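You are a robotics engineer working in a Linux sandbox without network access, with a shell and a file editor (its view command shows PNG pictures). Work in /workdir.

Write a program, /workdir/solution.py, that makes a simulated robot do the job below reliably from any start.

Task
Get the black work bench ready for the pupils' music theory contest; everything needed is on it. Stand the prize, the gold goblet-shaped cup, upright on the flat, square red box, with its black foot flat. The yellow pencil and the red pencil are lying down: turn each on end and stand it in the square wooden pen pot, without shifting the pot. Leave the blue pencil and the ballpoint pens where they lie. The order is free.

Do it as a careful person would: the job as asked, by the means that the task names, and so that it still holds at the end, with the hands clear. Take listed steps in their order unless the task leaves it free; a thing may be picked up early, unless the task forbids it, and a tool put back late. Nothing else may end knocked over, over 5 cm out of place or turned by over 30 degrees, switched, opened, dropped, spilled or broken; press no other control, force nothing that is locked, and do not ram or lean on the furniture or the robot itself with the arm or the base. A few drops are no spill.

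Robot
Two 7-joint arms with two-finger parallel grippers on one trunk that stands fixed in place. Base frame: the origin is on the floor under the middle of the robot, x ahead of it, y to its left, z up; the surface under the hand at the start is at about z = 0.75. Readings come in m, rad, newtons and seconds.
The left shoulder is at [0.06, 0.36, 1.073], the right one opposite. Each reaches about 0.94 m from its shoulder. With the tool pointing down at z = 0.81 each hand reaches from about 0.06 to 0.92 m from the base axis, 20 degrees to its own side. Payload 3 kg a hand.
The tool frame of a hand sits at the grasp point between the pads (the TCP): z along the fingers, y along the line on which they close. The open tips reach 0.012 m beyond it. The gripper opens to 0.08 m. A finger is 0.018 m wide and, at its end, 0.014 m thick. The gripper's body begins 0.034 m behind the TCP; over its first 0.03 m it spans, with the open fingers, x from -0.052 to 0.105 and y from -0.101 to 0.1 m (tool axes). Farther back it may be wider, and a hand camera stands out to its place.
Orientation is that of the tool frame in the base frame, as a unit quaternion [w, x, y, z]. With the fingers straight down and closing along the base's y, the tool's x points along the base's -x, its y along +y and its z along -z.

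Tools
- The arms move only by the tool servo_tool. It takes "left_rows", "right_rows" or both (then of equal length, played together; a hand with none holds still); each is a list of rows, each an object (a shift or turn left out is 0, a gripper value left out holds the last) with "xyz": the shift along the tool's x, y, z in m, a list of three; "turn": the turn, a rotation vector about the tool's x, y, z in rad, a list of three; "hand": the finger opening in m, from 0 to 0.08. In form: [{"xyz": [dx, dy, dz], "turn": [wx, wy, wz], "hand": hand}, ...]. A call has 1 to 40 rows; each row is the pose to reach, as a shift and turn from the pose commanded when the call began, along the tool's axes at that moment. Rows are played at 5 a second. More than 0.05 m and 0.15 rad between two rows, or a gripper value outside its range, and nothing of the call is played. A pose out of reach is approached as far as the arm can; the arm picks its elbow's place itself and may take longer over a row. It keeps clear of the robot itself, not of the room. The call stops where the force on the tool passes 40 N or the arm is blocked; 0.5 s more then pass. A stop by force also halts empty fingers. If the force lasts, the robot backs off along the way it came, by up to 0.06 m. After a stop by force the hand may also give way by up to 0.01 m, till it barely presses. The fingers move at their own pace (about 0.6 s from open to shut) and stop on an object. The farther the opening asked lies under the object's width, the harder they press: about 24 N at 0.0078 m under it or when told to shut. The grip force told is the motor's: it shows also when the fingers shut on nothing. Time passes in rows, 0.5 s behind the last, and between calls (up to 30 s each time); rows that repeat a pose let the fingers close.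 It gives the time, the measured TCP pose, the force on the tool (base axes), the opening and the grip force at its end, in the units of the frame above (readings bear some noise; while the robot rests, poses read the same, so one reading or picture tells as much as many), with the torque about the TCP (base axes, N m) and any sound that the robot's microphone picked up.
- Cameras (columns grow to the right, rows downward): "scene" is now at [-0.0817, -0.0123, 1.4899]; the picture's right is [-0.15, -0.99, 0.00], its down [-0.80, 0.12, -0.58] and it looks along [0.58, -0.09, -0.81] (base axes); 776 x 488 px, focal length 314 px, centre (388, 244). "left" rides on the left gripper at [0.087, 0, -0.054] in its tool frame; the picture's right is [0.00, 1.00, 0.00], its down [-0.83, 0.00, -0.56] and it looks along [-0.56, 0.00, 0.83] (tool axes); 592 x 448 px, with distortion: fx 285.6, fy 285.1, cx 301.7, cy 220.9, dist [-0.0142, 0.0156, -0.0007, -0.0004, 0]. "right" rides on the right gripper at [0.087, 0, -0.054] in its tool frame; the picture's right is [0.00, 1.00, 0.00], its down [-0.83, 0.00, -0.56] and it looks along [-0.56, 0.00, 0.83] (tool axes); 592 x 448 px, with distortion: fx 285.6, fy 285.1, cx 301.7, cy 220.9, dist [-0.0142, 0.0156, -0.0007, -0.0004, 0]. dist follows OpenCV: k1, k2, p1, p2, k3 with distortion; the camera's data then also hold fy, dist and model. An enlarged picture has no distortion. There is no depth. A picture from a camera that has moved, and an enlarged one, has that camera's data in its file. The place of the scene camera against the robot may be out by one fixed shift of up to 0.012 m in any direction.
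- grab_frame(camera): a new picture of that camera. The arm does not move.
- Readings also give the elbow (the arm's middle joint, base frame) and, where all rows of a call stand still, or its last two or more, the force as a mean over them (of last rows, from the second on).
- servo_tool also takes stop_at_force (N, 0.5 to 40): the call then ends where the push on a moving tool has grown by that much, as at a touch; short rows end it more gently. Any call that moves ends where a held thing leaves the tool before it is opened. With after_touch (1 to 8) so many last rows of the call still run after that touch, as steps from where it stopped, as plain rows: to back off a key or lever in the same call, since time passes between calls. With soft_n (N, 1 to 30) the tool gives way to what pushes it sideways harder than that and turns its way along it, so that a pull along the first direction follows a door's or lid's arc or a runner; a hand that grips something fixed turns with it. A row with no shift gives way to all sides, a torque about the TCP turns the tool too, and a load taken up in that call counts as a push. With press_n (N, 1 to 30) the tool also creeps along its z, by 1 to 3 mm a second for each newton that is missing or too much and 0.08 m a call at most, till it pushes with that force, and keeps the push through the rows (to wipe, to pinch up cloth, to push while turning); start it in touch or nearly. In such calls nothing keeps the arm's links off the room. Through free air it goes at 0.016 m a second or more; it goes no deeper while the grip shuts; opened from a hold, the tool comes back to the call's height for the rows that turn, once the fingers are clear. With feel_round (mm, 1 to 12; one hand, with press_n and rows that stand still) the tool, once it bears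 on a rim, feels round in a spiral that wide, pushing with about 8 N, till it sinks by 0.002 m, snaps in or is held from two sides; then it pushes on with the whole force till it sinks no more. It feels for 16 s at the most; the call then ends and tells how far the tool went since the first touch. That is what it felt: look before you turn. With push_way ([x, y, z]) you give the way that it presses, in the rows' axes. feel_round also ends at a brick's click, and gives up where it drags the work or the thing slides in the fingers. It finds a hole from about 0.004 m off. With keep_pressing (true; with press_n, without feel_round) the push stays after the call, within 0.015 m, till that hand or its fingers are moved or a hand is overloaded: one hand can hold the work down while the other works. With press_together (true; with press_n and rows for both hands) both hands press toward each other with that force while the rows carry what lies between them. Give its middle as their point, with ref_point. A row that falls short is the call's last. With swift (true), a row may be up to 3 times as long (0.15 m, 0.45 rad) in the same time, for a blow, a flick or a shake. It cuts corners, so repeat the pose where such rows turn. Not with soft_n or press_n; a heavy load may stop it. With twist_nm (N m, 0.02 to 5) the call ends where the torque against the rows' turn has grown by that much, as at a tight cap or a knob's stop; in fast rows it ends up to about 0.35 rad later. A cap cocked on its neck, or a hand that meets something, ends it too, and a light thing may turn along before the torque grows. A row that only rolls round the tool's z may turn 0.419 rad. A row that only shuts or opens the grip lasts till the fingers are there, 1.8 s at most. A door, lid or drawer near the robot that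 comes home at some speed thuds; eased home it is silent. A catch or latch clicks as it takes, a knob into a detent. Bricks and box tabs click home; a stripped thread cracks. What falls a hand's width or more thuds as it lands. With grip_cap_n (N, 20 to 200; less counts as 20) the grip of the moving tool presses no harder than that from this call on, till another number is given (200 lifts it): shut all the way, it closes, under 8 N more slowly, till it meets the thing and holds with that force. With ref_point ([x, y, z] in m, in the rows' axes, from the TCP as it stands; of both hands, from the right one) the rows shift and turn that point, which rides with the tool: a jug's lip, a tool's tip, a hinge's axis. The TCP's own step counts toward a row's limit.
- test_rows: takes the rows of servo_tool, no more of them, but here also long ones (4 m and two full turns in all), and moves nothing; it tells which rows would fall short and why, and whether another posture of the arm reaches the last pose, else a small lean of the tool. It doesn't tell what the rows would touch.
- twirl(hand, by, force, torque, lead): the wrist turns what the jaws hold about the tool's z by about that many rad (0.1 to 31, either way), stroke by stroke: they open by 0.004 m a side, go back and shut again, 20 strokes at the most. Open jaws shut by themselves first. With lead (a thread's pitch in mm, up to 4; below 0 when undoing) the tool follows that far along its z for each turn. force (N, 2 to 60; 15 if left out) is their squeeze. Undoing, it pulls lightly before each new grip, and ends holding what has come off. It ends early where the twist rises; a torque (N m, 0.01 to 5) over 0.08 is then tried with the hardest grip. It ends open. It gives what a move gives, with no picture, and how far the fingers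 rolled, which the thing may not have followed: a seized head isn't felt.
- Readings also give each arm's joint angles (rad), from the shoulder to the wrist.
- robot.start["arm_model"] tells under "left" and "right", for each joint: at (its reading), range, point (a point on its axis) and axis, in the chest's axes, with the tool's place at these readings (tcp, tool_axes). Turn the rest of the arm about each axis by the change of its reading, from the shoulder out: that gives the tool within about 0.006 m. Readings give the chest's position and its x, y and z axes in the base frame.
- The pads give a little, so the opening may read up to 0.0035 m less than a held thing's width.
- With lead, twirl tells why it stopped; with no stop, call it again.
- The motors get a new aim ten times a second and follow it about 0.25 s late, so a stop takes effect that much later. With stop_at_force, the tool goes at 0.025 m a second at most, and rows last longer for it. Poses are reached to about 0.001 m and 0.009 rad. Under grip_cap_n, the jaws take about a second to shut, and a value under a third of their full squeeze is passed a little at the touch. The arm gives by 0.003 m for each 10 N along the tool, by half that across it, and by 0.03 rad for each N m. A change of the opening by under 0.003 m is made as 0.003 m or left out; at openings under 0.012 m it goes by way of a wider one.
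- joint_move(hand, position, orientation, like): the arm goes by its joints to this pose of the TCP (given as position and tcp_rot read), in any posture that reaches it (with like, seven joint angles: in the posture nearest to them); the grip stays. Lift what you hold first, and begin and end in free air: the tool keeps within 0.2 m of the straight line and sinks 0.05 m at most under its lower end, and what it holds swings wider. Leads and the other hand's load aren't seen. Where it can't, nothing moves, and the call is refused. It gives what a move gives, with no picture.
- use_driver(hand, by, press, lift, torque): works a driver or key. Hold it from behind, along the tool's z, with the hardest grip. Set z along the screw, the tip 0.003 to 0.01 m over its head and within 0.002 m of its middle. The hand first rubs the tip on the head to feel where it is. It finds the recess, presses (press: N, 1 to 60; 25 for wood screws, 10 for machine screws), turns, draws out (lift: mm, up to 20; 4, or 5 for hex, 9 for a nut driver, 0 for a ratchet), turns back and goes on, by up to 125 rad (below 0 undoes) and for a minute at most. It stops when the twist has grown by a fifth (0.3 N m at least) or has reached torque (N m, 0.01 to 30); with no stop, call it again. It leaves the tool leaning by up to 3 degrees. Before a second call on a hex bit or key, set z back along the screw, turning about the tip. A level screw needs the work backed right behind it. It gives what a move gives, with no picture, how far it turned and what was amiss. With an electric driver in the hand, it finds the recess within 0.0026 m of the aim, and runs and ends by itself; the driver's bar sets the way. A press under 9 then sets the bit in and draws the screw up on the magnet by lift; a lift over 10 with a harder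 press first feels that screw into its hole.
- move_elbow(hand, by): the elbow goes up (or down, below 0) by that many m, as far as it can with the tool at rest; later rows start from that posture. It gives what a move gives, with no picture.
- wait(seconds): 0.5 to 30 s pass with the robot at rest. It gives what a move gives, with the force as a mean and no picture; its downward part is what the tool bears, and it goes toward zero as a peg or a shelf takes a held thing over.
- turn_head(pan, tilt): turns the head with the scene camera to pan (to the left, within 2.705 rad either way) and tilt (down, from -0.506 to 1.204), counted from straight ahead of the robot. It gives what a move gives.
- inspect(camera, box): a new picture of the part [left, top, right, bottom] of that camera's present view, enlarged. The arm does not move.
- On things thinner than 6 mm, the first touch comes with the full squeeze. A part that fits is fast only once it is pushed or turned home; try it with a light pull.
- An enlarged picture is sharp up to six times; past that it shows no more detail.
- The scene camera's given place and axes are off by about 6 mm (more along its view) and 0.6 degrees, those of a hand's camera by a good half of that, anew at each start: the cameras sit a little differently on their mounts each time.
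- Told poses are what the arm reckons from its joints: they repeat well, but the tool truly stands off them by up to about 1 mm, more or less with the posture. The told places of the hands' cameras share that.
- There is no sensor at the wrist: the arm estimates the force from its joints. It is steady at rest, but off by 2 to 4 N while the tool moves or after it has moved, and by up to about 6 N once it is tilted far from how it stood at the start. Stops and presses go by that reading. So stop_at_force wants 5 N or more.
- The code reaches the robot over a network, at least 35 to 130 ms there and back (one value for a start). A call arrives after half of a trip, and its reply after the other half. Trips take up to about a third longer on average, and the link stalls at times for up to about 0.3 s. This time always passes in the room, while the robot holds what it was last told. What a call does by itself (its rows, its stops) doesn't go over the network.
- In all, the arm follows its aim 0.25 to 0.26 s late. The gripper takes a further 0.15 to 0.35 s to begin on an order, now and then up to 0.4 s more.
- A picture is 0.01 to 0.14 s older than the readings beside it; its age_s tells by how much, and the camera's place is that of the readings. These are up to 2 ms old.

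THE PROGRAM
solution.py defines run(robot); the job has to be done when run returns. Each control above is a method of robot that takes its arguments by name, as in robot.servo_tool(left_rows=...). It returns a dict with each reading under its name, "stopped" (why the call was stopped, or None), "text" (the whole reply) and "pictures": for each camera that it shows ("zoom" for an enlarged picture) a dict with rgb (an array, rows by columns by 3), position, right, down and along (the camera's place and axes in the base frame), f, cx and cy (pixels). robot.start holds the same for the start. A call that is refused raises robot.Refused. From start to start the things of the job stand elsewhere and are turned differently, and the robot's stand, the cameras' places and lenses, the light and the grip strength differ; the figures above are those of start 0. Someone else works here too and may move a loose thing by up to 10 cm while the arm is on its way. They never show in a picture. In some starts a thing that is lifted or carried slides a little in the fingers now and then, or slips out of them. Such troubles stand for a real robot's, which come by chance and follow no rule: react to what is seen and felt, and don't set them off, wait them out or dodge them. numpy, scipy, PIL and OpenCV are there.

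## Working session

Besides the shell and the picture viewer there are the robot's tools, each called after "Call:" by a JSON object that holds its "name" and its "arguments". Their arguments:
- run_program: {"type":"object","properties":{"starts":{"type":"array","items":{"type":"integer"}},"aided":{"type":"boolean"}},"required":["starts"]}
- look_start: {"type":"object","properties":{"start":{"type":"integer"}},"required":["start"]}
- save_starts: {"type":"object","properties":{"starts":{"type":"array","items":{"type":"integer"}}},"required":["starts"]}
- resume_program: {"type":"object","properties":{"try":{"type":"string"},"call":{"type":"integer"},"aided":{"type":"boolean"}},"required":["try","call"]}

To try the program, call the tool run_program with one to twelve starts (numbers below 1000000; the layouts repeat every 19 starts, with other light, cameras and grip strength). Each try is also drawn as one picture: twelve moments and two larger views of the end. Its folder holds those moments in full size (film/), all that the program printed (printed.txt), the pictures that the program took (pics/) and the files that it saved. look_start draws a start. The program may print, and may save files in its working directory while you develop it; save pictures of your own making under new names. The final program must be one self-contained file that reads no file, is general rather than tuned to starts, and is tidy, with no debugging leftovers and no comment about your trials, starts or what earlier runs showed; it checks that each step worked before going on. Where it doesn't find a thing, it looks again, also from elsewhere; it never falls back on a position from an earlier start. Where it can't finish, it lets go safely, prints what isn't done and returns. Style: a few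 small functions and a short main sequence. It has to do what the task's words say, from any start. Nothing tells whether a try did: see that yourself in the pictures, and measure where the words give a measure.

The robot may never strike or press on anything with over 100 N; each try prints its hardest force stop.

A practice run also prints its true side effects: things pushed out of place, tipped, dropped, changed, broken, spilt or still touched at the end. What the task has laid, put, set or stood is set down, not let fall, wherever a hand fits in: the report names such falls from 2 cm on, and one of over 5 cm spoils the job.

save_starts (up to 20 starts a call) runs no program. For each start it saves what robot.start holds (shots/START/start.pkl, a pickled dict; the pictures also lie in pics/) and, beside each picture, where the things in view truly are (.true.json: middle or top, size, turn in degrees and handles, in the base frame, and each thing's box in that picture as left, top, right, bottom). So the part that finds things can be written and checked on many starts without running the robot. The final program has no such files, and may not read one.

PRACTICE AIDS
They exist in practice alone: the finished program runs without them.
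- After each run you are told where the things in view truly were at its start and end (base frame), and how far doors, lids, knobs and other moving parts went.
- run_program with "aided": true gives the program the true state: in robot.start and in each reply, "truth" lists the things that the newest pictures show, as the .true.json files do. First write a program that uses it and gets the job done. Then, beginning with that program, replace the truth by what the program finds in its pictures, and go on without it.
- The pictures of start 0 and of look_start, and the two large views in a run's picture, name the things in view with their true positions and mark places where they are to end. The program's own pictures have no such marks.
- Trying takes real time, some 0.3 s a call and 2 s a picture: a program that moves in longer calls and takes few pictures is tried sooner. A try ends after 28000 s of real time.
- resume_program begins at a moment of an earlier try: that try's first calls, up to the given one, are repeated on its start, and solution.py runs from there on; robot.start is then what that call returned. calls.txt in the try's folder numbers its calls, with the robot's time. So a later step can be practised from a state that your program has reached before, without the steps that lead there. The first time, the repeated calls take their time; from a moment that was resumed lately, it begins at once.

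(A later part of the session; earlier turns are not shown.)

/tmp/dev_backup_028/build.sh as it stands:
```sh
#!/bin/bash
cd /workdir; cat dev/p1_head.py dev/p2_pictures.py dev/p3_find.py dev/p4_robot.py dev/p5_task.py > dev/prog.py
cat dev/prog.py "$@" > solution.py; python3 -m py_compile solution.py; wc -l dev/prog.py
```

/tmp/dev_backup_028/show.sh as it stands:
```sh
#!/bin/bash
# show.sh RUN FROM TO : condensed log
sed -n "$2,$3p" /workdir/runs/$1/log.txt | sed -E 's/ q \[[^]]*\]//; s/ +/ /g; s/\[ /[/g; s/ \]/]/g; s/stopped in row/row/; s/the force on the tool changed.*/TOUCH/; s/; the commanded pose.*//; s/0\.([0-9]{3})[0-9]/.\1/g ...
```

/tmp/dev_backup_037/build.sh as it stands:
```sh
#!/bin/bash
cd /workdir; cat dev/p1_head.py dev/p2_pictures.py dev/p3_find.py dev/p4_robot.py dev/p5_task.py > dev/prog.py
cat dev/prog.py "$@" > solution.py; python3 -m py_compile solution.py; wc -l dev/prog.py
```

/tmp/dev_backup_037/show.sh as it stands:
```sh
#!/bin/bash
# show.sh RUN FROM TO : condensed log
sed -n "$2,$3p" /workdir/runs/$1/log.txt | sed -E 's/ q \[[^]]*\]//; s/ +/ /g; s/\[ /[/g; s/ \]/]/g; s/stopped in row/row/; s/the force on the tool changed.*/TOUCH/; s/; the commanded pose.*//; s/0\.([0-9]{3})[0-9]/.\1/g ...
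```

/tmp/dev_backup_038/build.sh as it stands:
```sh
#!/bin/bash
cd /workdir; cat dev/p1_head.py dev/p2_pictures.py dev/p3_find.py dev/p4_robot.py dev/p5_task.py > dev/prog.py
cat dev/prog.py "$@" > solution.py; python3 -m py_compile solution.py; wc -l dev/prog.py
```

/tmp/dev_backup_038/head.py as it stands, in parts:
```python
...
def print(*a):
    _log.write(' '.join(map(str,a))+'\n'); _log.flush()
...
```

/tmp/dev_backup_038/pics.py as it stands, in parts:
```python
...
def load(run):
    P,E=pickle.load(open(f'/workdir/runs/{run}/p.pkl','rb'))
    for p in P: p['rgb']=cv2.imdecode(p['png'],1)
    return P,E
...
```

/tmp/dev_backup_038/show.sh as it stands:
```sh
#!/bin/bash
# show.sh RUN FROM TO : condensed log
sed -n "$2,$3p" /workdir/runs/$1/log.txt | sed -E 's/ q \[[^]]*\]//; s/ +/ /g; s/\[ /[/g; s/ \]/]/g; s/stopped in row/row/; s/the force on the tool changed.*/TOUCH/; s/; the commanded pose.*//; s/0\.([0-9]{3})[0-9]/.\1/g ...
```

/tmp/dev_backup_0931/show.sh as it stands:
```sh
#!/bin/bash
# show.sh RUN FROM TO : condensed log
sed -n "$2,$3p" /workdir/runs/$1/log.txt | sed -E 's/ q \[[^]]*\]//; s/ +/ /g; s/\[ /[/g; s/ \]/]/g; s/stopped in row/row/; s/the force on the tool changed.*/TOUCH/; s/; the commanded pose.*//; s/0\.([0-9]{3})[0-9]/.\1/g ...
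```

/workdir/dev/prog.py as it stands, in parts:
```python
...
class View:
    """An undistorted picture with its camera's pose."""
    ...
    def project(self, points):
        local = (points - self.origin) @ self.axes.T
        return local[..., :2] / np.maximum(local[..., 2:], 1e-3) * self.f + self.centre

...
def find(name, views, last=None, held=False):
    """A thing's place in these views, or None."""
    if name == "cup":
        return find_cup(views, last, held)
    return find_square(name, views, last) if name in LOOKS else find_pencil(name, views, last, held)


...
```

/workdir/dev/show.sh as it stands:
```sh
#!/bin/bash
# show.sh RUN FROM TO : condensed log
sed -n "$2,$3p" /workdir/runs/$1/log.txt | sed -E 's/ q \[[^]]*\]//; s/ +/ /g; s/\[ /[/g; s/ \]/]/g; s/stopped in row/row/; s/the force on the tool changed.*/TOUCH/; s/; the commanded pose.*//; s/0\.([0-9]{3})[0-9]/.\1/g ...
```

```bash
cd /workdir && dev/build.sh && cmp solution.py /tmp/solution_final_b.py && echo restored; wc -l runs/042_start80017/log.txt; grep -n PRINT runs/042_start80017/log.txt; dev/show.sh 042_start80017 55 125
```

```text
928 dev/prog.py
restored
287 runs/042_start80017/log.txt
83:PRINT While placing the yellow pencil: the yellow pencil is not seen in its place
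166:PRINT While placing the yellow pencil: the yellow pencil did not reach the pot's floor
218:PRINT While placing the yellow pencil: the yellow pencil did not reach the pot's floor
286:PRINT All in place.
 see 26 pot [.540 .028 0.795] yaw -0.4 88/2/55 0.1s
63 104.8 l 3 [.662 .157 .904] [-6.2 15. 0.] F [-0.4, -0.6, 0.4] w .020 0.2 
64 110.4 l 23 [.663 .157 .803] [-6.2 15. 0.] F [0.4, -1.3, 0.2] w .020 0.1 7 
 see 29 yellow [.720 0.151 .754] lean 89 hd -6 49/171/121 0.5s
 see 29 pot [.539 .028 0.795] yaw 0.9 87/0/59 0.1s
68 114.5 l 10 [.663 .157 .764] [-6.2 15. 0.] F [-0.5, -1.2, 0.7] w .020 0.0 7 
69 115.9 l 2 [.663 .157 .764] [-6.2 15. 0.] F [-0.6, -1.1, 0.6] w 0.007 27.5 
70 test 12 ok
71 117.4 l 3 [0.663 0.157 .778] [-6.2 15. 0.] F [-0.6, -0.5, 1.2] w 0.007 28.3 
72 122.8 l 24 [.568 .071 1.0007] [108.6 -77.9 3.7] F [-0.3, -5.4, -0.3] w 0.007 28.2 
 see 32 yellow [.568 .057 .942] lean 5 hd 47 134/132/121 0.3s
 see 32 pot [.539 .028 0.795] yaw -0.0 90/12/55 0.1s
76 test 12 ok
77 125.5 l 3 [0.569 .071 1.0004] [104.9 -77.5 2.9] F [-0.4, -4.6, -0.4] w 0.007 28.2 
78 130.5 l 20 [.568 .071 .911] [104.9 -77.5 2.9] F [0.6, -4.7, -0.9] w 0.007 28.0 7 
79 134.9 l 29 [.568 0.071 .881] [104.9 -77.7 2.3] F [-0.9, -3.7, 2.1] w 0.007 28.1 7 row 19 (left hand): TOUCH
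80 136.2 l 9 [.568 .071 .881] [104.8 -77.8 2.5] F [-0.8, -4.3, 0.7] w 0.007 28.6 7 row 3 (left hand): TOUCH
81 137.6 l 2 [.568 .071 .881] [104.9 -77.2 2.3] F [-1.9, -5.0, 0.7] w 0.012 0.1 
82 139.0 l 2 [.568 .071 .881] [104.8 -77.3 2.4] F [-1.9, -4.8, 0.7] w 0.036 0.0 
83 141.1 l 7 [.554 .128 .894] [104.8 -77.3 2.4] F [0.2, -2.9, 2.2] w 0.036 0.0 
84 143.7 l 10 [.555 .128 1.1199] [105.1 -77.5 2.6] F [0.4, -3.6, 0.0] w 0.036 0.1 
85 147.9 l 0 [.659 .359 1.1295] [-90.1 5.1 -0.1] F [-0.5, -2.6, 1.3] w 0.036 0.0 
86 149.0 r 0 [.659 -.360 1.1304] [90.1 5. -0.] F [-0.8, 0.2, 0.2] w 0.08 0.0 
 see 35 pot [.538 .028 0.795] yaw 1.1 79/24/41 0.1s
 see 35 box [.482 -.270 0.767] yaw 180.8 42/24/41 0.1s
 see 35 cup [.478 -.269 0.885] lean 0 hd 0 0.1s
 see 35 yellow [.571 .004 .830] lean 41 hd -82 96/76/34 0.4s
 see 35 red [.720 0.117 .753] lean 90 hd 177 166/153/81 0.4s
PRINT While placing the yellow pencil: the yellow pencil is not seen in its place
90 151.6 l 0 [.659 .359 1.1302] [-90. 5.1 -0.1] F [-0.3, -0.5, 1.0] w 0.036 0.1 
91 152.5 r 0 [.659 -.359 1.1302] [90.1 4.9 -0.1] F [0.8, 0.7, -0.1] w 0.08 0.0 
92 156.1 l 15 [.520 .150 1.1289] [0.4 5.2 0.2] F [1.1, -0.6, 0.5] w 0.036 0.0 
94 160.0 l 15 [.679 .159 1.1007] [-80.2 -30.1 -0.2] F [-0.5, 0.8, 1.3] w 0.036 0.1 
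96 163.9 l 15 [.760 .139 1.1196] [-165. -30. 0.1] F [-0.2, -1.2, 0.6] w 0.036 0.2 
98 167.5 l 14 [.660 .360 1.1288] [-90.2 5.3 0.2] F [0.0, -1.2, -0.6] w 0.036 0.1 
100 171.4 r 15 [.520 -0.15 1.1302] [-0.1 4.9 -0.1] F [2.2, 0.0, -0.4] w 0.08 0.0 
102 175.3 r 15 [.680 -.159 1.0995] [80. -30.1 0.2] F [0.7, -0.5, -0.5] w 0.08 0.0 
104 179.3 r 15 [.759 -.139 1.1211] [165.2 -30.4 -0.2] F [0.6, -0.3, -0.5] w 0.08 0.0 
106 183.0 r 14 [.659 -.360 1.1294] [89.9 5.1 0.4] F [0.9, 0.6, -0.9] w 0.08 0.3 
CAL {'left': [3, -4, -4, 2, 4, -3], 'right': [-2, 0, 6, 1, 3, -3], 'scene': [-4, -1, -2, -5, 14, -1]}
 see 44 pot [.539 .029 0.795] yaw 0.4 62/36/36/27/57/31/57/38/78 0.2s
 see 44 box [.482 -.267 0.767] yaw 180.5 16/0/24/24/23/42/20/31/44 0.3s
 see 44 cup [.478 -.270 0.885] lean 0 hd 0 0.3s
 see 44 yellow [.569 .019 .814] lean 40 hd -82 126/0/70/91/116/71/54/30/62 1.8s
 see 44 red [.719 .116 .753] lean 90 hd -2 162/168/137/151/170/152/76/44/158 2.0s
109 193.0 r 8 [.619 -.211 1.1402] [89.9 -0.2 -0.2] F [1.3, -0.1, -0.6] w 0.08 0.0 
110 test 8 ok
111 test 20 left hand would fall short: row 16, 17, 18, 19, 20 (row 16: joint 2, 7 at its end (1 is at the shoulder); short by 0.012 m and 1.134 rad; another posture of t
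112 test 20 ok
113 195.1 l 2 [.660 .360 1.1289] [-89.9 5.3 0.2] F [-1.2, -1.8, -0.6] w 0.02 0.1 
114 199.6 l 19 [0.66 .119 .903] [-2.6 14.9 0.2] F [0.0, -1.3, 1.5] w 0.02 0.0 
 see 47 red [.721 .116 .754] lean 89 hd -3 160/177/150 0.4s
 see 47 pot [.540 .028 0.795] yaw -0.0 77/2/50 0.1s
118 202.0 l 3 [.663 .119 .903] [-2.7 15. -0.2] F [1.5, -1.9, 0.9] w 0.02 0.1 
119 207.5 l 22 [.663 .120 .803] [-2.6 15.1 0.2] F [-0.1, -0.9, 0.1] w 0.02 0.2 7 
 see 50 red [.722 .116 .754] lean 89 hd -3 45/174/111 0.3s
 see 50 pot [.539 .028 0.795] yaw 90.5 76/0/50 0.1s
123 209.8 l 3 [.665 .119 .803] [-2.7 15. -0.3] F [-0.2, -0.2, 1.6] w 0.02 0.1 
124 212.6 l 10 [.665 .119 .764] [-2.6 14.9 0.2] F [-0.2, -1.5, 0.5] w 0.02 0.1 7 
125 214.0 l 2 [.665 .119 .764] [-2.6 14.9 0.2] F [-0.3, -1.4, 0.5] w 0.007 27.5 
126 test 12 ok
127 215.4 l 3 [.664 .119 .788] [-2.6 15.1 0.2] F [0.4, -0.8, 2.0] w 0.007 28.0 
128 220.7 l 23 [.505 .071 .999] [102.6 -79.1 -2.] F [0.2, -4.1, 1.5] w 0.007 28.1 
 see 53 red [.510 .057 .942] lean 4 hd 125 139/107/128 0.3s
 see 53 pot [.540 .028 0.795] yaw 90.0 74/10/52 0.1s
132 test 12 ok
133 223.3 l 3 [.504 .071 .999] [105. -79.1 -2.4] F [0.5, -4.2, 1.0] w 0.007 28.3 
134 228.5 l 21 [.505 .071 0.909] [105.4 -79.2 -2.6] F [-0.5, -4.8, 1.9] w 0.007 27.8 7 
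135 233.2 l 29 [.505 .071 .879] [105.4 -79.2 -2.6] F [0.5, -4.9, 2.9] w 0.007 27.6 7 row 20 (left hand): TOUCH
136 234.5 l 10 [0.505 .071 .879] [105.4 -79.4 -2.7] F [0.8, -4.3, 2.6] w 0.007 28.3 7 row 3 (left hand): TOUCH
137 235.9 l 2 [.505 .071 .879] [105.4 -79.1 -2.8] F [-1.0, -4.7, 0.7] w 0.012 0.1 
```

View /workdir/runs/042_start80017/film.png

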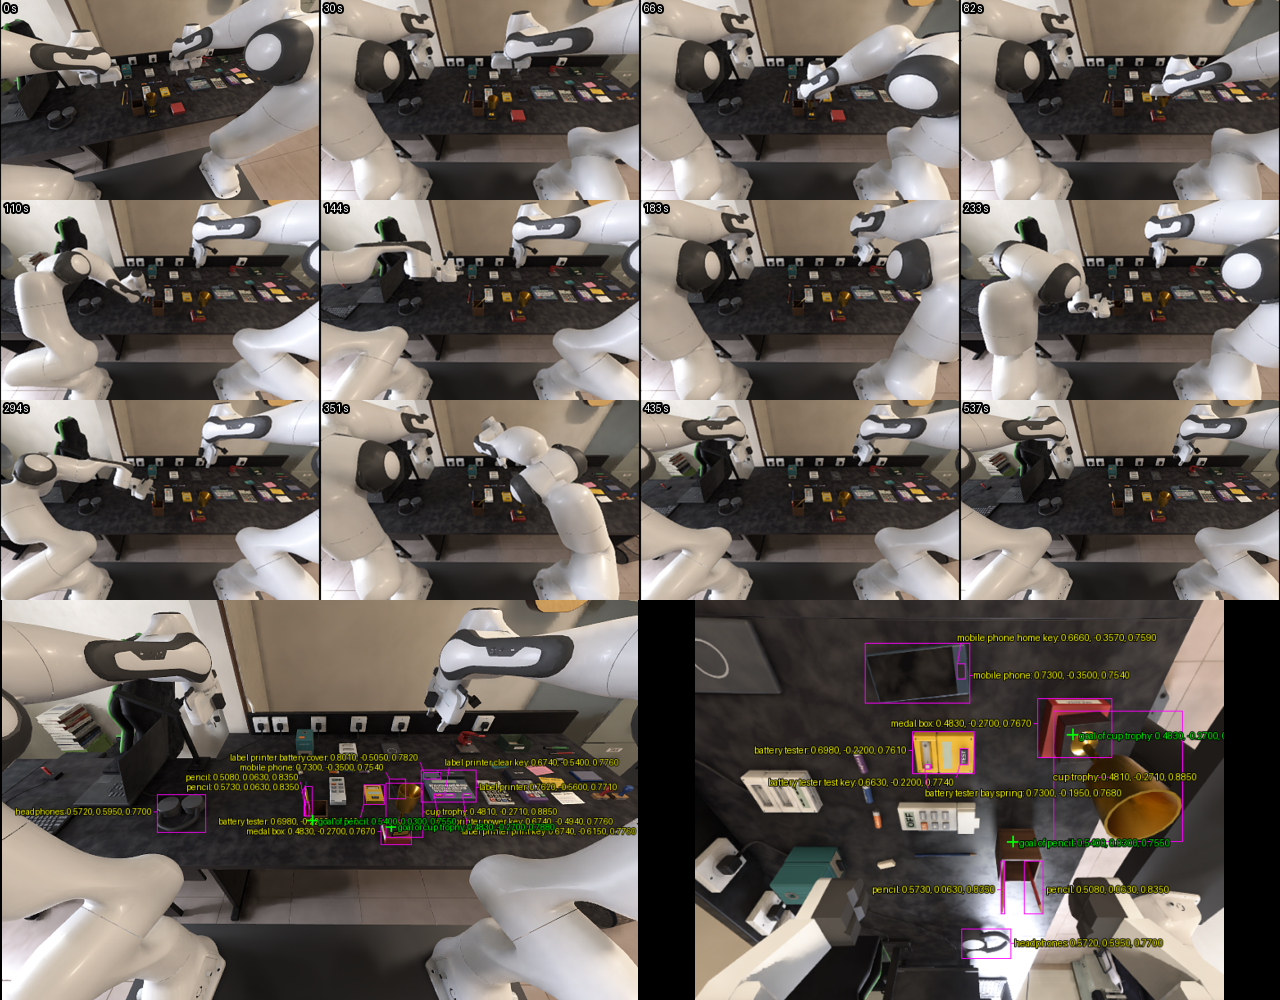

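```bash
cd /workdir && dev/show.sh 042_start80017 125 287 | grep -v -E "^[0-9]+ [0-9.]+ r 1[45]|test .* ok| box | cup "
```

```text
137 235.9 l 2 [.505 .071 .879] [105.4 -79.1 -2.8] F [-1.0, -4.7, 0.7] w 0.012 0.1 
138 237.3 l 2 [.505 .071 .879] [105.4 -79.1 -2.8] F [-1.0, -4.7, 0.7] w 0.036 0.0 
139 239.2 l 6 [.488 .128 .890] [105.4 -79.1 -2.8] F [0.1, -4.9, 1.4] w 0.036 0.1 
140 241.8 l 10 [.488 .128 1.12] [105.4 -79.1 -2.8] F [-0.4, -4.4, 2.2] w 0.036 0.1 
141 245.5 l 0 [.660 .360 1.1299] [-90.1 4.9 -0.2] F [-0.4, -1.8, 1.7] w 0.036 0.0 
142 246.7 l 3 [0.66 .359 1.1298] [-90. 4.9 0.3] F [0.0, 0.0, 1.5] w 0.036 0.1 
143 249.0 r 0 [.659 -.359 1.1291] [90.1 5. -0.] F [1.1, -0.3, -1.3] w 0.08 0.0 
144 250.2 r 3 [.659 -.359 1.1313] [90. 4.9 -0.1] F [1.1, -0.6, 0.0] w 0.08 0.0 
 see 56 pot [.538 .029 0.795] yaw 91.2 71/25/38 0.1s
 see 56 yellow [.570 0.017 .815] lean 40 hd -84 92/84/26 0.3s
 see 56 red [0.507 .060 .825] lean 9 hd 129 74/83/64 0.3s
148 253.7 r 6 [.618 -.268 1.1393] [89.7 -0. 0.2] F [0.5, -1.1, -0.3] w 0.08 0.1 
151 255.8 l 2 [.659 .360 1.13] [-90. 4.9 0.3] F [0.7, -1.7, -0.4] w 0.02 0.0 
152 262.7 l 31 [.575 -.026 1.0069] [96.3 -35.2 -0.1] F [1.2, -3.5, 1.0] w 0.02 0.1 
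 see 59 yellow [.570 .019 .812] lean 38 hd -85 88/132/34 0.4s
 see 59 pot [.540 .028 0.795] yaw 89.7 72/38/47 0.1s
156 265.2 l 3 [.574 -.021 1.0067] [95.4 -35.2 0.3] F [-1.0, -3.6, 0.7] w 0.02 0.1 
157 270.9 l 23 [.574 -.020 .904] [95.4 -34.7 0.1] F [-0.3, -2.6, 0.4] w 0.02 0.0 7 
 see 62 yellow [.570 .020 .811] lean 38 hd -85 65/140/35 0.4s
 see 62 pot [.540 0.03 0.795] yaw 89.9 65/35/42 0.1s
161 273.4 l 3 [0.574 -.019 .904] [94.9 -35.3 -0.3] F [0.1, -1.5, 1.2] w 0.02 0.1 
162 276.3 l 11 [.574 -.020 .863] [94.9 -34.8 0.1] F [0.3, -4.9, 1.5] w 0.02 0.1 7 
163 277.9 l 2 [.573 -.019 .863] [95.4 -34.9 0.] F [0.0, -3.8, 1.4] w .007 28.1 
165 279.9 l 6 [.574 -.020 .980] [95.4 -34.8 0.1] F [-0.1, -3.4, 0.3] w .007 27.8 
166 282.3 l 9 [.573 .063 1.0091] [75.4 -76.2 2.3] F [-1.1, -5.3, 1.5] w .007 28.4 
 see 65 yellow [.569 .059 .925] lean 3 hd 44 125/156/91 0.3s
 see 65 pot [0.54 .028 0.795] yaw 179.6 78/13/45 0.1s
171 284.9 l 3 [.572 .063 1.0255] [75.5 -76.1 2.3] F [-0.1, -3.2, 1.2] w .007 27.5 
172 286.2 l 3 [.574 .062 1.0265] [74.9 -76.7 2.6] F [0.0, -4.5, 0.5] w .007 28.0 
 see 68 yellow [0.57 .058 .942] lean 4 hd 39 124/156/94 0.2s
 see 68 pot [.540 .028 0.795] yaw 179.9 78/9/45 0.1s
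177 288.7 l 3 [.573 0.062 1.0264] [74.9 -77.1 2.5] F [-0.8, -5.5, 1.1] w .007 28.1 
178 293.7 l 20 [.574 .061 .937] [75. -76.7 2.1] F [0.2, -5.3, 1.3] w .007 28.6 7 
179 300.1 l 29 [.574 0.062 .896] [75. -76.7 2.1] F [-1.5, -4.6, 2.4] w .007 27.8 7 
PRINT While placing the yellow pencil: the yellow pencil did not reach the pot's floor
180 302.4 l 8 [.573 .061 1.0545] [75. -76.7 2.1] F [-0.7, -6.2, 0.2] w .007 28.1 
181 304.9 l 9 [.573 -.020 1.0241] [95.6 -34.9 -0.1] F [-0.2, -1.7, 0.4] w .007 28.2 
182 313.8 l 40 [.574 -0.02 .863] [95.5 -34.9 -0.] F [-1.0, -3.5, 1.3] w .007 28.1 7 
183 315.0 l 3 [.573 -.020 .863] [95.5 -34.9 -0.] F [-1.4, -4.3, 6.5] w .007 27.9 7 
184 317.1 l 2 [.573 -0.02 .863] [95.6 -35. -0.1] F [0.1, -4.3, 1.0] w .012 0.0 
185 318.6 l 2 [.573 -0.02 .863] [95.6 -35. -0.1] F [0.1, -4.4, 0.9] w .036 0.0 
186 321.5 l 11 [.572 -.019 1.1175] [95.6 -35. -0.1] F [0.5, -3.2, 0.5] w .036 0.0 
187 326.6 l 0 [0.66 .359 1.1296] [-90. 5. 0.] F [1.2, -1.9, -0.3] w .036 0.2 
188 327.7 r 0 [.659 -.360 1.13] [89.9 5.1 0.1] F [1.7, 1.0, -1.5] w 0.08 0.1 
189 331.3 l 15 [.519 .150 1.1298] [0. 5. 0.] F [-0.5, -1.0, 1.1] w .036 0.0 
191 335.2 l 15 [.680 .159 1.1003] [-80. -30.1 -0.2] F [-0.9, -0.1, 1.5] w .036 0.0 
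193 339.3 l 15 [.760 .139 1.1205] [-165.1 -29.9 -0.2] F [-0.7, -0.8, 0.8] w .036 0.1 
195 343.0 l 14 [0.66 .359 1.1284] [-90. 5.5 0.2] F [0.4, -1.5, 0.5] w .036 0.0 
CAL {'left': [3, -5, -5, 3, 4, -3], 'right': [-2, 0, 5, 2, 3, -2], 'scene': [-3, -1, -4, -5, 15, -1]}
 see 77 pot [.539 .029 0.795] yaw 180.5 64/41/40/30/54/36/56/36/70 0.3s
 see 77 yellow [.568 .018 .814] lean 39 hd -83 128/0/74/89/110/78/44/27/48 2.0s
 see 77 red [.507 .061 .826] lean 9 hd 130 82/86/63/80/93/0/61/71/68 1.9s
206 368.1 r 6 [.618 -.265 1.1403] [89.8 0.3 0.] F [0.6, -1.5, -0.6] w 0.08 0.1 
207 test 8 left hand would fall short: row 4, 5, 6, 7, 8 (row 4: joint 7 at its end (1 is at the shoulder); short by 0.012 m and 0.698 rad; another posture of the arm rea
210 370.3 l 2 [.659 .360 1.1284] [-90. 5.4 0.2] F [-0.2, -1.6, 1.5] w .020 0.0 
211 374.3 l 17 [.572 -.016 .998] [-82.9 34.8 -0.] F [2.1, -3.5, 0.9] w .020 0.1 
 see 80 yellow [.568 .018 .815] lean 40 hd -82 46/61/31 0.3s
 see 80 pot [.539 .029 0.795] yaw 180.1 68/0/44 0.1s
215 376.8 l 3 [.573 -.018 .998] [-82.9 34.8 -0.] F [1.4, -2.8, 1.2] w .020 0.2 
216 382.2 l 22 [.572 -.018 .900] [-82.4 35.3 -0.] F [0.4, -2.9, 0.6] w .020 0.0 7 
 see 83 yellow [.569 .018 .816] lean 40 hd -84 24/100/43 0.3s
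 see 83 pot [.539 .029 0.795] yaw 180.7 61/6/42 0.1s
220 384.7 l 3 [.572 -.018 .899] [-83.8 34.9 0.] F [0.3, -3.7, 0.1] w .020 0.0 
221 387.4 l 10 [.573 -.018 .861] [-84.2 34.8 0.1] F [0.1, -2.4, -0.3] w .020 0.0 7 
222 388.8 l 2 [.573 -.018 .861] [-84.7 34.8 0.] F [1.1, -2.3, 1.0] w .007 28.1 
224 390.8 l 6 [.573 -.017 .971] [-84.7 34.8 0.] F [0.3, -4.1, 0.0] w .007 28.4 
225 393.3 l 9 [.572 .062 1.0012] [-104. 78.4 -1.7] F [-0.6, -4.7, 1.8] w .007 28.0 
 see 86 yellow [.568 .056 .928] lean 4 hd 56 127/114/68 0.3s
 see 86 pot [0.54 .028 0.795] yaw 180.6 73/0/46 0.1s
230 395.8 l 3 [.571 0.062 1.0151] [-104.1 78.3 -1.6] F [0.5, -4.1, 1.1] w .007 27.8 
231 397.0 l 3 [.573 0.064 1.0157] [-105. 78. -2.2] F [-1.5, -4.3, 1.9] w .007 28.2 
 see 89 yellow [.569 .058 .942] lean 4 hd 45 125/116/69 0.3s
 see 89 pot [.539 .028 0.795] yaw 180.8 71/0/46 0.1s
236 403.4 l 20 [0.573 .064 0.926] [-105. 78. -2.2] F [0.0, -4.0, 1.8] w .007 28.1 7 
237 409.8 l 29 [.573 .065 .887] [-105. 78. -2.2] F [-1.3, -4.7, 6.5] w .007 28.0 7 
PRINT While placing the yellow pencil: the yellow pencil did not reach the pot's floor
238 412.1 l 8 [.573 .065 1.0416] [-105. 78. -2.2] F [-0.3, -4.3, 0.5] w .007 28.2 
239 414.5 l 9 [.573 -.019 1.014] [-84.7 35. -0.] F [0.9, -2.6, 1.0] w .007 27.9 
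240 423.4 l 40 [.572 -.018 .861] [-84.7 35. -0.2] F [-1.4, -2.2, 5.3] w .007 27.7 7 
241 424.2 l 1 [.573 -0.019 .861] [-84.7 35.2 -0.1] F [-3.0, -1.2, 9.5] w .007 27.8 7 
242 426.3 l 2 [.573 -.018 .861] [-84.7 35.2 -0.1] F [-0.6, -3.8, 0.1] w .012 0.1 
243 427.5 l 2 [.573 -.018 .861] [-84.7 35.2 -0.1] F [-0.7, -3.9, 0.1] w .036 0.0 
244 430.3 l 11 [.572 -.020 1.1168] [-84.7 34.7 -0.] F [1.4, -2.6, 0.7] w .036 0.0 
245 432.8 l 0 [.660 .360 1.1301] [-89.9 5. -0.] F [-0.5, -1.5, 1.0] w .036 0.2 
246 435.0 r 0 [.659 -.360 1.1297] [89.9 4.8 0.2] F [0.7, -0.5, -0.6] w 0.08 0.0 
247 436.3 r 3 [.659 -.359 1.1298] [89.9 5.3 0.1] F [0.7, -0.3, -1.4] w 0.08 0.1 
248 439.9 l 15 [.519 .149 1.1298] [-0.1 5.2 -0.1] F [1.1, 0.1, 0.4] w .036 0.1 
250 443.8 l 15 [.680 .160 1.0999] [-79.7 -30.2 -0.2] F [-0.5, -0.2, -0.1] w .036 0.1 
252 447.6 l 15 [0.76 .139 1.1196] [-165.4 -30.1 0.] F [0.6, 0.3, 0.0] w .036 0.0 
254 451.3 l 14 [.658 0.36 1.1305] [-89.8 5. -0.] F [0.4, -1.1, 0.9] w .036 0.0 
CAL {'left': [2, -5, -5, 2, 3, -2], 'right': [-2, 0, 5, 1, 3, -3], 'scene': [-3, -1, -4, -5, 15, -1]}
 see 98 pot [.539 .029 0.795] yaw 180.2 66/41/38/30/53/35/58/36/67 0.2s
 see 98 yellow [.568 .018 .814] lean 39 hd -83 131/0/75/89/121/78/52/25/45 2.0s
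 see 98 red [0.508 .061 .825] lean 9 hd 133 78/86/58/79/100/0/61/67/74 1.8s
265 476.4 r 6 [.619 -0.265 1.1406] [90. 0.2 -0.1] F [-0.1, -0.7, 0.0] w 0.08 0.1 
266 test 8 left hand would fall short: row 4, 5, 6, 7, 8 (row 4: joint 7 at its end (1 is at the shoulder); short by 0.013 m and 0.716 rad; another posture of the arm rea
269 478.2 l 2 [.659 .359 1.1301] [-89.8 5. -0.] F [0.0, -1.2, 1.0] w .020 0.0 
270 482.2 l 17 [.571 -.017 1.0006] [-83.2 35.1 0.1] F [0.2, -3.3, 1.1] w .020 0.0 
 see 101 yellow [.567 .020 .816] lean 45 hd -82 35/55/60 0.5s
 see 101 pot [.539 .029 0.795] yaw 180.4 66/0/45 0.1s
274 484.9 l 3 [0.573 -.020 1.0005] [-82.3 35. -0.2] F [1.5, -2.9, 1.2] w .020 0.0 
275 490.5 l 23 [.573 -.019 .897] [-81.8 35. -0.2] F [-0.3, -2.2, 0.8] w .020 0.0 7 
 see 104 yellow [.566 .019 .819] lean 44 hd -81 14/80/81 0.3s
 see 104 pot [.539 .029 0.795] yaw 180.1 57/6/42 0.1s
279 493.0 l 3 [.573 -0.021 .897] [-80.8 35.1 0.2] F [1.0, -2.5, 0.8] w .020 0.0 
280 495.6 l 10 [.573 -.019 .861] [-80.3 35.1 0.2] F [0.7, -2.8, -1.1] w .020 0.0 7 
281 497.1 l 2 [.573 -.019 .861] [-80.3 35.1 0.2] F [0.8, -2.9, -0.9] w .006 27.9 
283 499.1 l 6 [.573 -.020 0.964] [-80.3 35.1 0.2] F [1.1, -2.5, 1.7] w .006 27.8 
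284 501.8 l 10 [.572 0.063 1.002] [-104.1 82.9 -2.3] F [-1.9, -4.3, 1.8] w .006 28.4 
 see 107 yellow [.567 .054 .931] lean 7 hd 67 129/105/64 0.4s
 see 107 pot [.540 .028 0.795] yaw 180.8 70/0/47 0.1s
289 504.5 l 3 [.572 .062 1.0112] [-104.1 82.6 -2.4] F [-1.4, -4.5, 1.1] w .006 28.3 
290 505.7 l 3 [.574 0.062 1.0145] [-104.8 79.8 -3.2] F [-1.0, -5.2, 1.8] w .006 28.3 
 see 110 yellow [.569 .057 0.943] lean 4 hd 52 133/111/57 0.3s
 see 110 pot [.540 .028 0.795] yaw 180.5 69/0/47 0.1s
295 508.3 l 3 [0.575 .062 1.0135] [-104.9 79.3 -3.3] F [-0.4, -5.8, 1.6] w .006 27.9 
296 513.3 l 20 [.575 .062 .924] [-105.4 79.3 -3.3] F [-0.2, -4.2, 1.3] w .006 28.2 7 
297 519.4 l 29 [.575 0.063 .888] [-105.4 79.3 -3.3] F [-0.8, -4.2, 1.6] w .006 27.6 7 row 27 (left hand): TOUCH
298 520.9 l 5 [.575 .063 .888] [-105.3 79.2 -3.3] F [-1.1, -4.7, 1.3] w .006 27.4 7 row 5 (left hand): TOUCH
299 522.1 l 2 [.574 .063 .888] [-105.4 79.3 -3.3] F [-0.4, -5.2, 1.6] w .012 0.0 
300 523.6 l 2 [0.575 .063 .888] [-105.4 79.3 -3.3] F [-0.5, -5.2, 1.5] w .036 0.1 
301 525.4 l 6 [.591 .119 .900] [-105.3 79.2 -3.3] F [0.1, -4.8, 2.2] w .036 0.1 
302 528.0 l 10 [.591 .119 1.12] [-105.3 79.1 -3.4] F [-0.4, -5.2, -0.3] w .036 0.0 
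303 531.4 l 0 [.659 0.36 1.1306] [-90.2 4.9 0.] F [1.6, -1.8, -0.5] w .036 0.1 
304 532.6 l 3 [.659 .360 1.1296] [-89.8 4.9 -0.] F [-0.5, -1.5, -0.5] w .036 0.0 
305 534.8 r 0 [.660 -.359 1.1295] [89.8 5.2 0.] F [1.2, -0.7, 0.2] w 0.08 0.0 
306 536.1 r 3 [.659 -.360 1.1303] [90.2 4.7 -0.] F [1.1, 1.0, 0.3] w 0.08 0.0 
 see 113 pot [0.539 .028 0.795] yaw 181.0 69/27/38 0.1s
 see 113 yellow [.571 .061 .826] lean 9 hd 46 140/79/35 0.3s
 see 113 red [.507 .060 .825] lean 10 hd 135 77/80/68 0.4s
PRINT All in place.
cpu 62.731210269 calls 309 pics 114
```

```bash
cd /workdir && ls dev && python3 - <<'E'
import pickle,sys,cv2,numpy as np
sys.path.insert(0,'dev')
import prog as P
pics,errs=pickle.load(open('runs/042_start80017/p.pkl','rb'))
def view(i):
    p=dict(pics[i]); p['rgb']=cv2.imdecode(p['png'],1)
    e=[x for n,x in errs if n<=i+1][-1]
    return P.View(p['cam'],p,e[p['cam']]),p['rgb']
rows=[]
for last,c in ((32,[.568,.057,.942]),(68,[.57,.058,.942]),(89,[.569,.058,.942])):
    vs=[view(i) for i in range(last-2,last+1)]
    ends=np.array(c)+np.outer([.07,-.07],[0.05,0.05,1])
    est=P.find('yellow',[v for v,_ in vs],ends,True)
    print(last,est.round(3).tolist())
    tiles=[]
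    for v,rgb in vs:
        uv=v.project(est); m=uv.mean(0); r=int(max(70,np.linalg.norm(uv[0]-uv[1])*0.8))
        s=380/(2*r)
        M=np.array([[s,0,190-s*m[0]],[0,s,190-s*m[1]]])
        t=cv2.warpAffine(rgb,M,(380,380),flags=cv2.INTER_CUBIC)
        t=(255*(t/255)**0.7).astype(np.uint8)
        for q in uv: cv2.circle(t,tuple(np.int_(M@np.r_[q,1])),6,(0,255,0),1)
        tiles.append(t)
        if v.camera!='left':
            y=cv2.warpAffine(np.uint8(255*v.maps['yellow']),M,(380,380)); tiles.append(np.dstack([y]*3))
    rows.append(np.hstack(tiles))
cv2.imwrite('/tmp/o.png',np.vstack(rows)[...,::-1])
E
```

```text
aided1.py
bench.py
build.sh
col.py
data.py
draw.py
drop.py
drop2.py
exp1.py
exp2.py
exp3.py
exp4.py
exp5.py
exp6.py
exp7.py
head.py
p1_head.py
p2_pictures.py
p3_find.py
p4_robot.py
p5_task.py
pics.py
prog.py
prog_v1.py
show.sh
story.py
sub.py
t1.py
t2.py
t3.py
t4.py
t5.py
tip.py
vision.py
vision_old.py
wrap.py
32 [[0.573, 0.062, 1.012], [0.565, 0.053, 0.873]]
68 [[0.574, 0.061, 1.012], [0.566, 0.055, 0.873]]
89 [[0.573, 0.062, 1.013], [0.566, 0.055, 0.873]]
```

View /tmp/o.png

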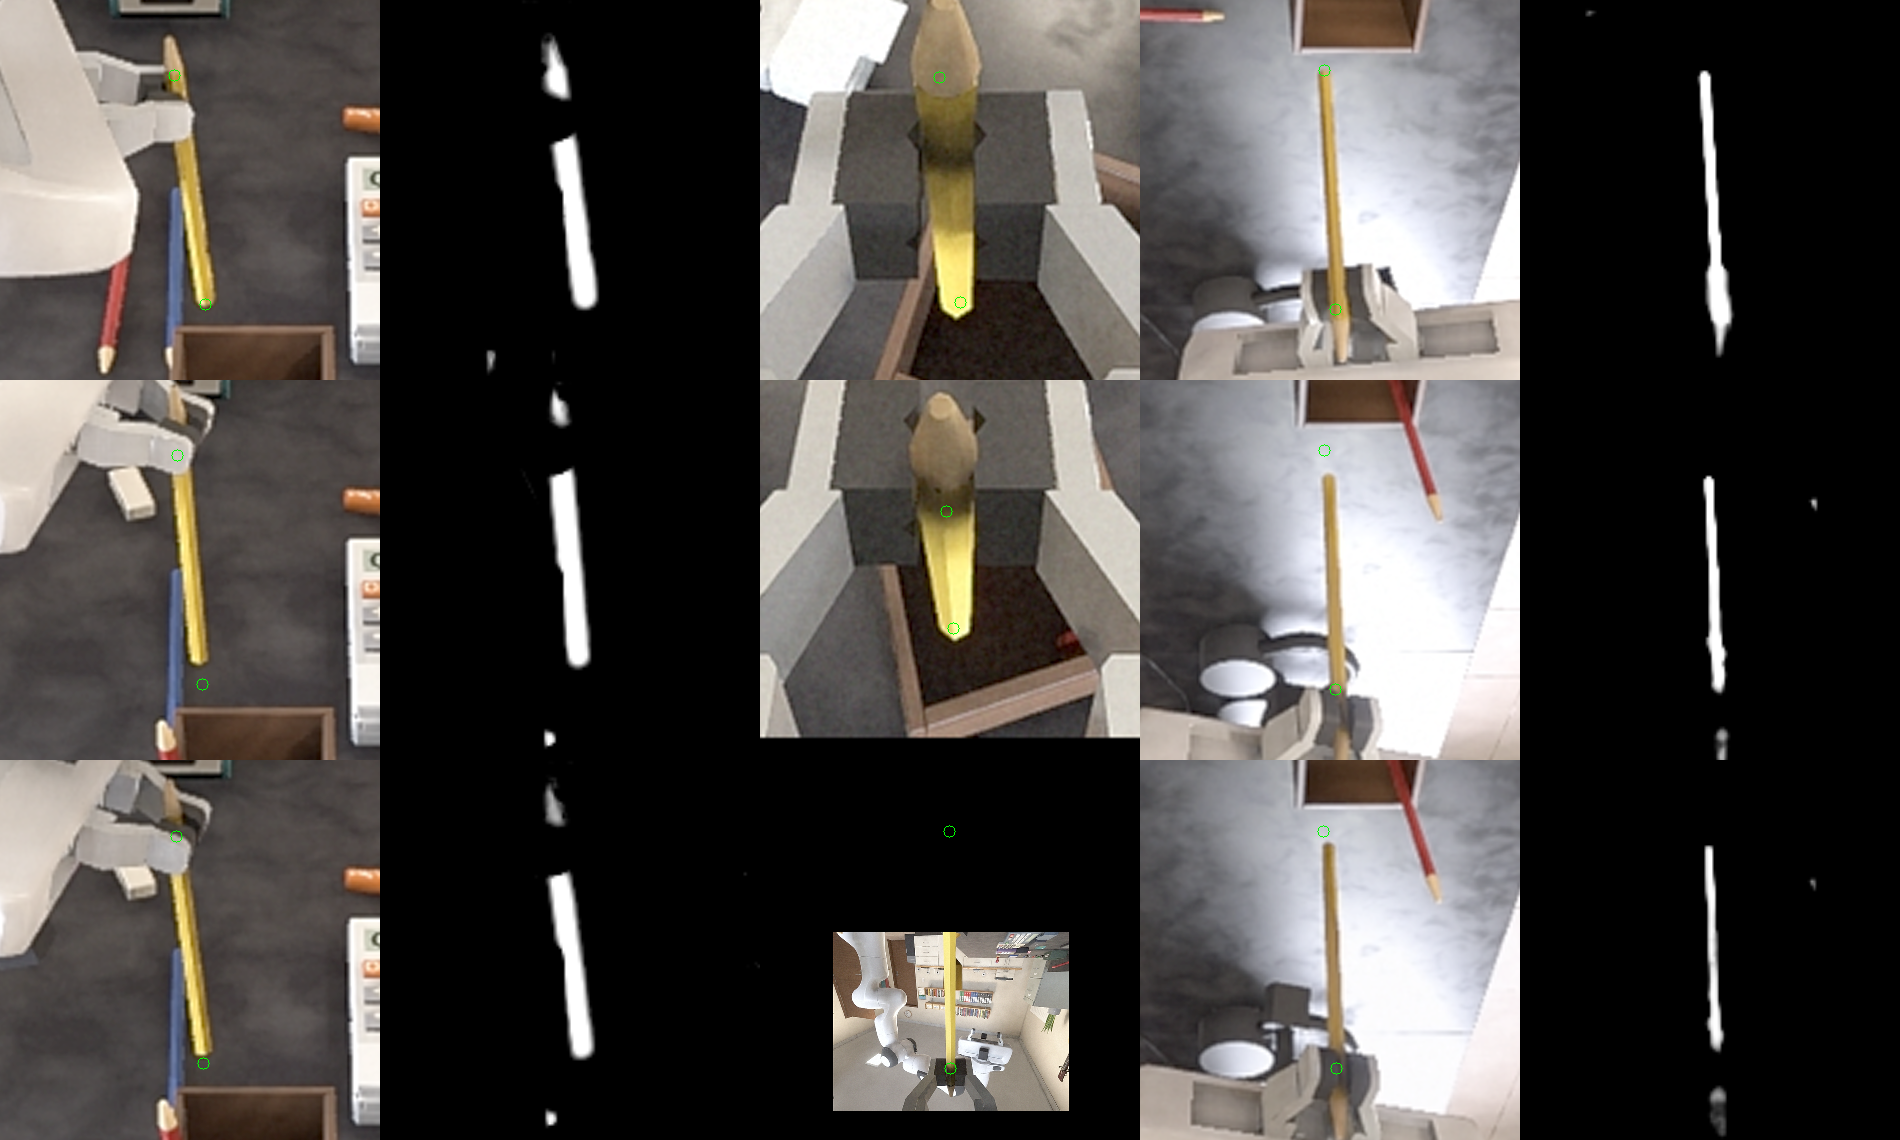

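```bash
cd /workdir && cat dev/sub.py; cat dev/bench.py | head -80; ls -la runs/*/p.pkl | wc -l; du -sh runs; nproc; cat dev/tip.py | head -60
```

```text
def sub(path, old, new):
    path = '/workdir/dev/' + path + '.py'
    s = open(path).read(); assert s.count(old) == 1, (path, old, s.count(old)); open(path, 'w').write(s.replace(old, new))
import sys,time,importlib; sys.path.insert(0,'/workdir/dev')
src=''.join(open(f'/workdir/dev/{f}.py').read() for f in ('p1_head','p2_pictures','p3_find'))
exec(src)
from pics import load
np.set_printoptions(precision=3,suppress=True,linewidth=200)
_shown=shown; LF=[]
def shown(fits,views=2): LF.append(np.array(fits)); return _shown(fits,views)
KEY={'pot':'pen pot','box':'medal box','cup':'cup trophy','yellow':'pencil','red':'pencil'}
def looks(P):
    i=0
    while i<len(P):
        c=[p['cam'][0] for p in P[i:i+9]]
        if ''.join(c)=='llllrrrrs': yield list(range(i,i+9)); i+=9
        else: yield list(range(i,i+3)); i+=3
def err(name,th,truth):
    c=th.mean(0) if th.ndim==2 else th[:3]+[0,0,0.045 if name=='pot' else 0.017]
    T=[t for t in truth if t['name']==KEY[name]]
    if not T: return '?'
    t=min(T,key=lambda t:distance(c,np.array(t['centre']))); e=(c-t['centre'])*1000
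    if KEY[name]=='pencil':
        ax=unit(th[0]-th[1]); al=e@ax; return 'al%+.0f/%.1f L%.0f(%d)'%(abs(al)-10,np.linalg.norm(e-al*ax),lean(th),t['tilt'])
    if name=='cup': return '%.1f L%.0f(%d)'%(np.linalg.norm(e),lean(th),t['tilt'])
    return '%.1f y%+.0f'%(np.linalg.norm(e),(np.degrees(th[5])-t['yaw']+45)%90-45)
if __name__=='__main__':
  P,E=load(sys.argv[1]); known={}; names=sys.argv[3:] or THINGS
  for idx in list(looks(P))[:int(sys.argv[2])]:
    e=[x for n,x in E if n<=idx[-1]+1][-1]
    V=[View(P[i]['cam'],P[i],e[P[i]['cam']]) for i in idx]; truth=[t for i in idx[-3:] for t in P[i]['truth']]; out='%3d/%d'%(idx[-1],len(idx))
    for n in names:
        t=time.process_time(); LF.clear(); th=find(n,V,known.get(n)); dt=time.process_time()-t
        f='/'.join('%d'%(100*x) for x in LF[-1]) if LF and len(idx)==3 else ''
        out+=' | %s %s %s %.1fs'%(n[0],'NONE' if th is None else err(n,th,truth),f,dt)
        if th is not None: known[n]=th
    print(out,flush=True)
87
8.3G	runs
2

# ---- stress test: stand the red pencil tip down in the near-left corner, over and over
import random as _random
_find_cup = find_cup
_rng = _random.Random()
_grasps = pencil_grasps
def pencil_grasps(rig, arm, pencil, relief, tall):
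    for cost, (ends, *style) in _grasps(rig, arm, pencil, relief, tall):
        yield cost + (100 if lean(pencil) > 80 and ends[0, 0] < ends[1, 0] else 0) + _rng.uniform(0, 3), (ends, *style)
def _penalty(self, pose):
    d = pose[:2] - self.place('pot')[:2]
    return (0 if d[0] < 0 < d[1] else 20) if len(pose) == 4 else 0
Rig.penalty = _penalty
_alike = alike
def alike(a, b, gap, angle):
    return _alike(a, b, gap, 70 if angle == 15 else angle)
_info = {}; _rel = Arm.release
def _release(self):
    _info['hand'] = np.round(self.pose[3:5]); e = in_base(self.load_ends, self.pose); _info['hd'] = round(heading(e[0] - e[1])); _info['foot'] = round(1000 * (e[1, 2] - BENCH))
    _rel(self)
Arm.release = _release
def _run(robot):
    rig = Rig(robot); rig.survey()
    for k in range(12):
        _info.clear()
        try:
            stand_pencil(rig, 'red'); rig.overview()
            p = rig.place('red')
            _print(_info.get('hand'), 'ft', _info.get('foot'), 'L%.0f' % lean(p), [t['centre'] for t in _pics[-3]['truth'] if t['name'] == 'pencil' and t['centre'][2] > 0.78])
            if lean(p) > 25: rig.survey()
        except Retry as problem:
            _print('x', str(problem)[:50])
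            for arm in (rig.left, rig.right):
                arm.put_back(rig.relief(but=arm.load))
            rig.survey()

def find_cup(views, last, held):
    return last if last is not None else _find_cup(views, last, held)
```

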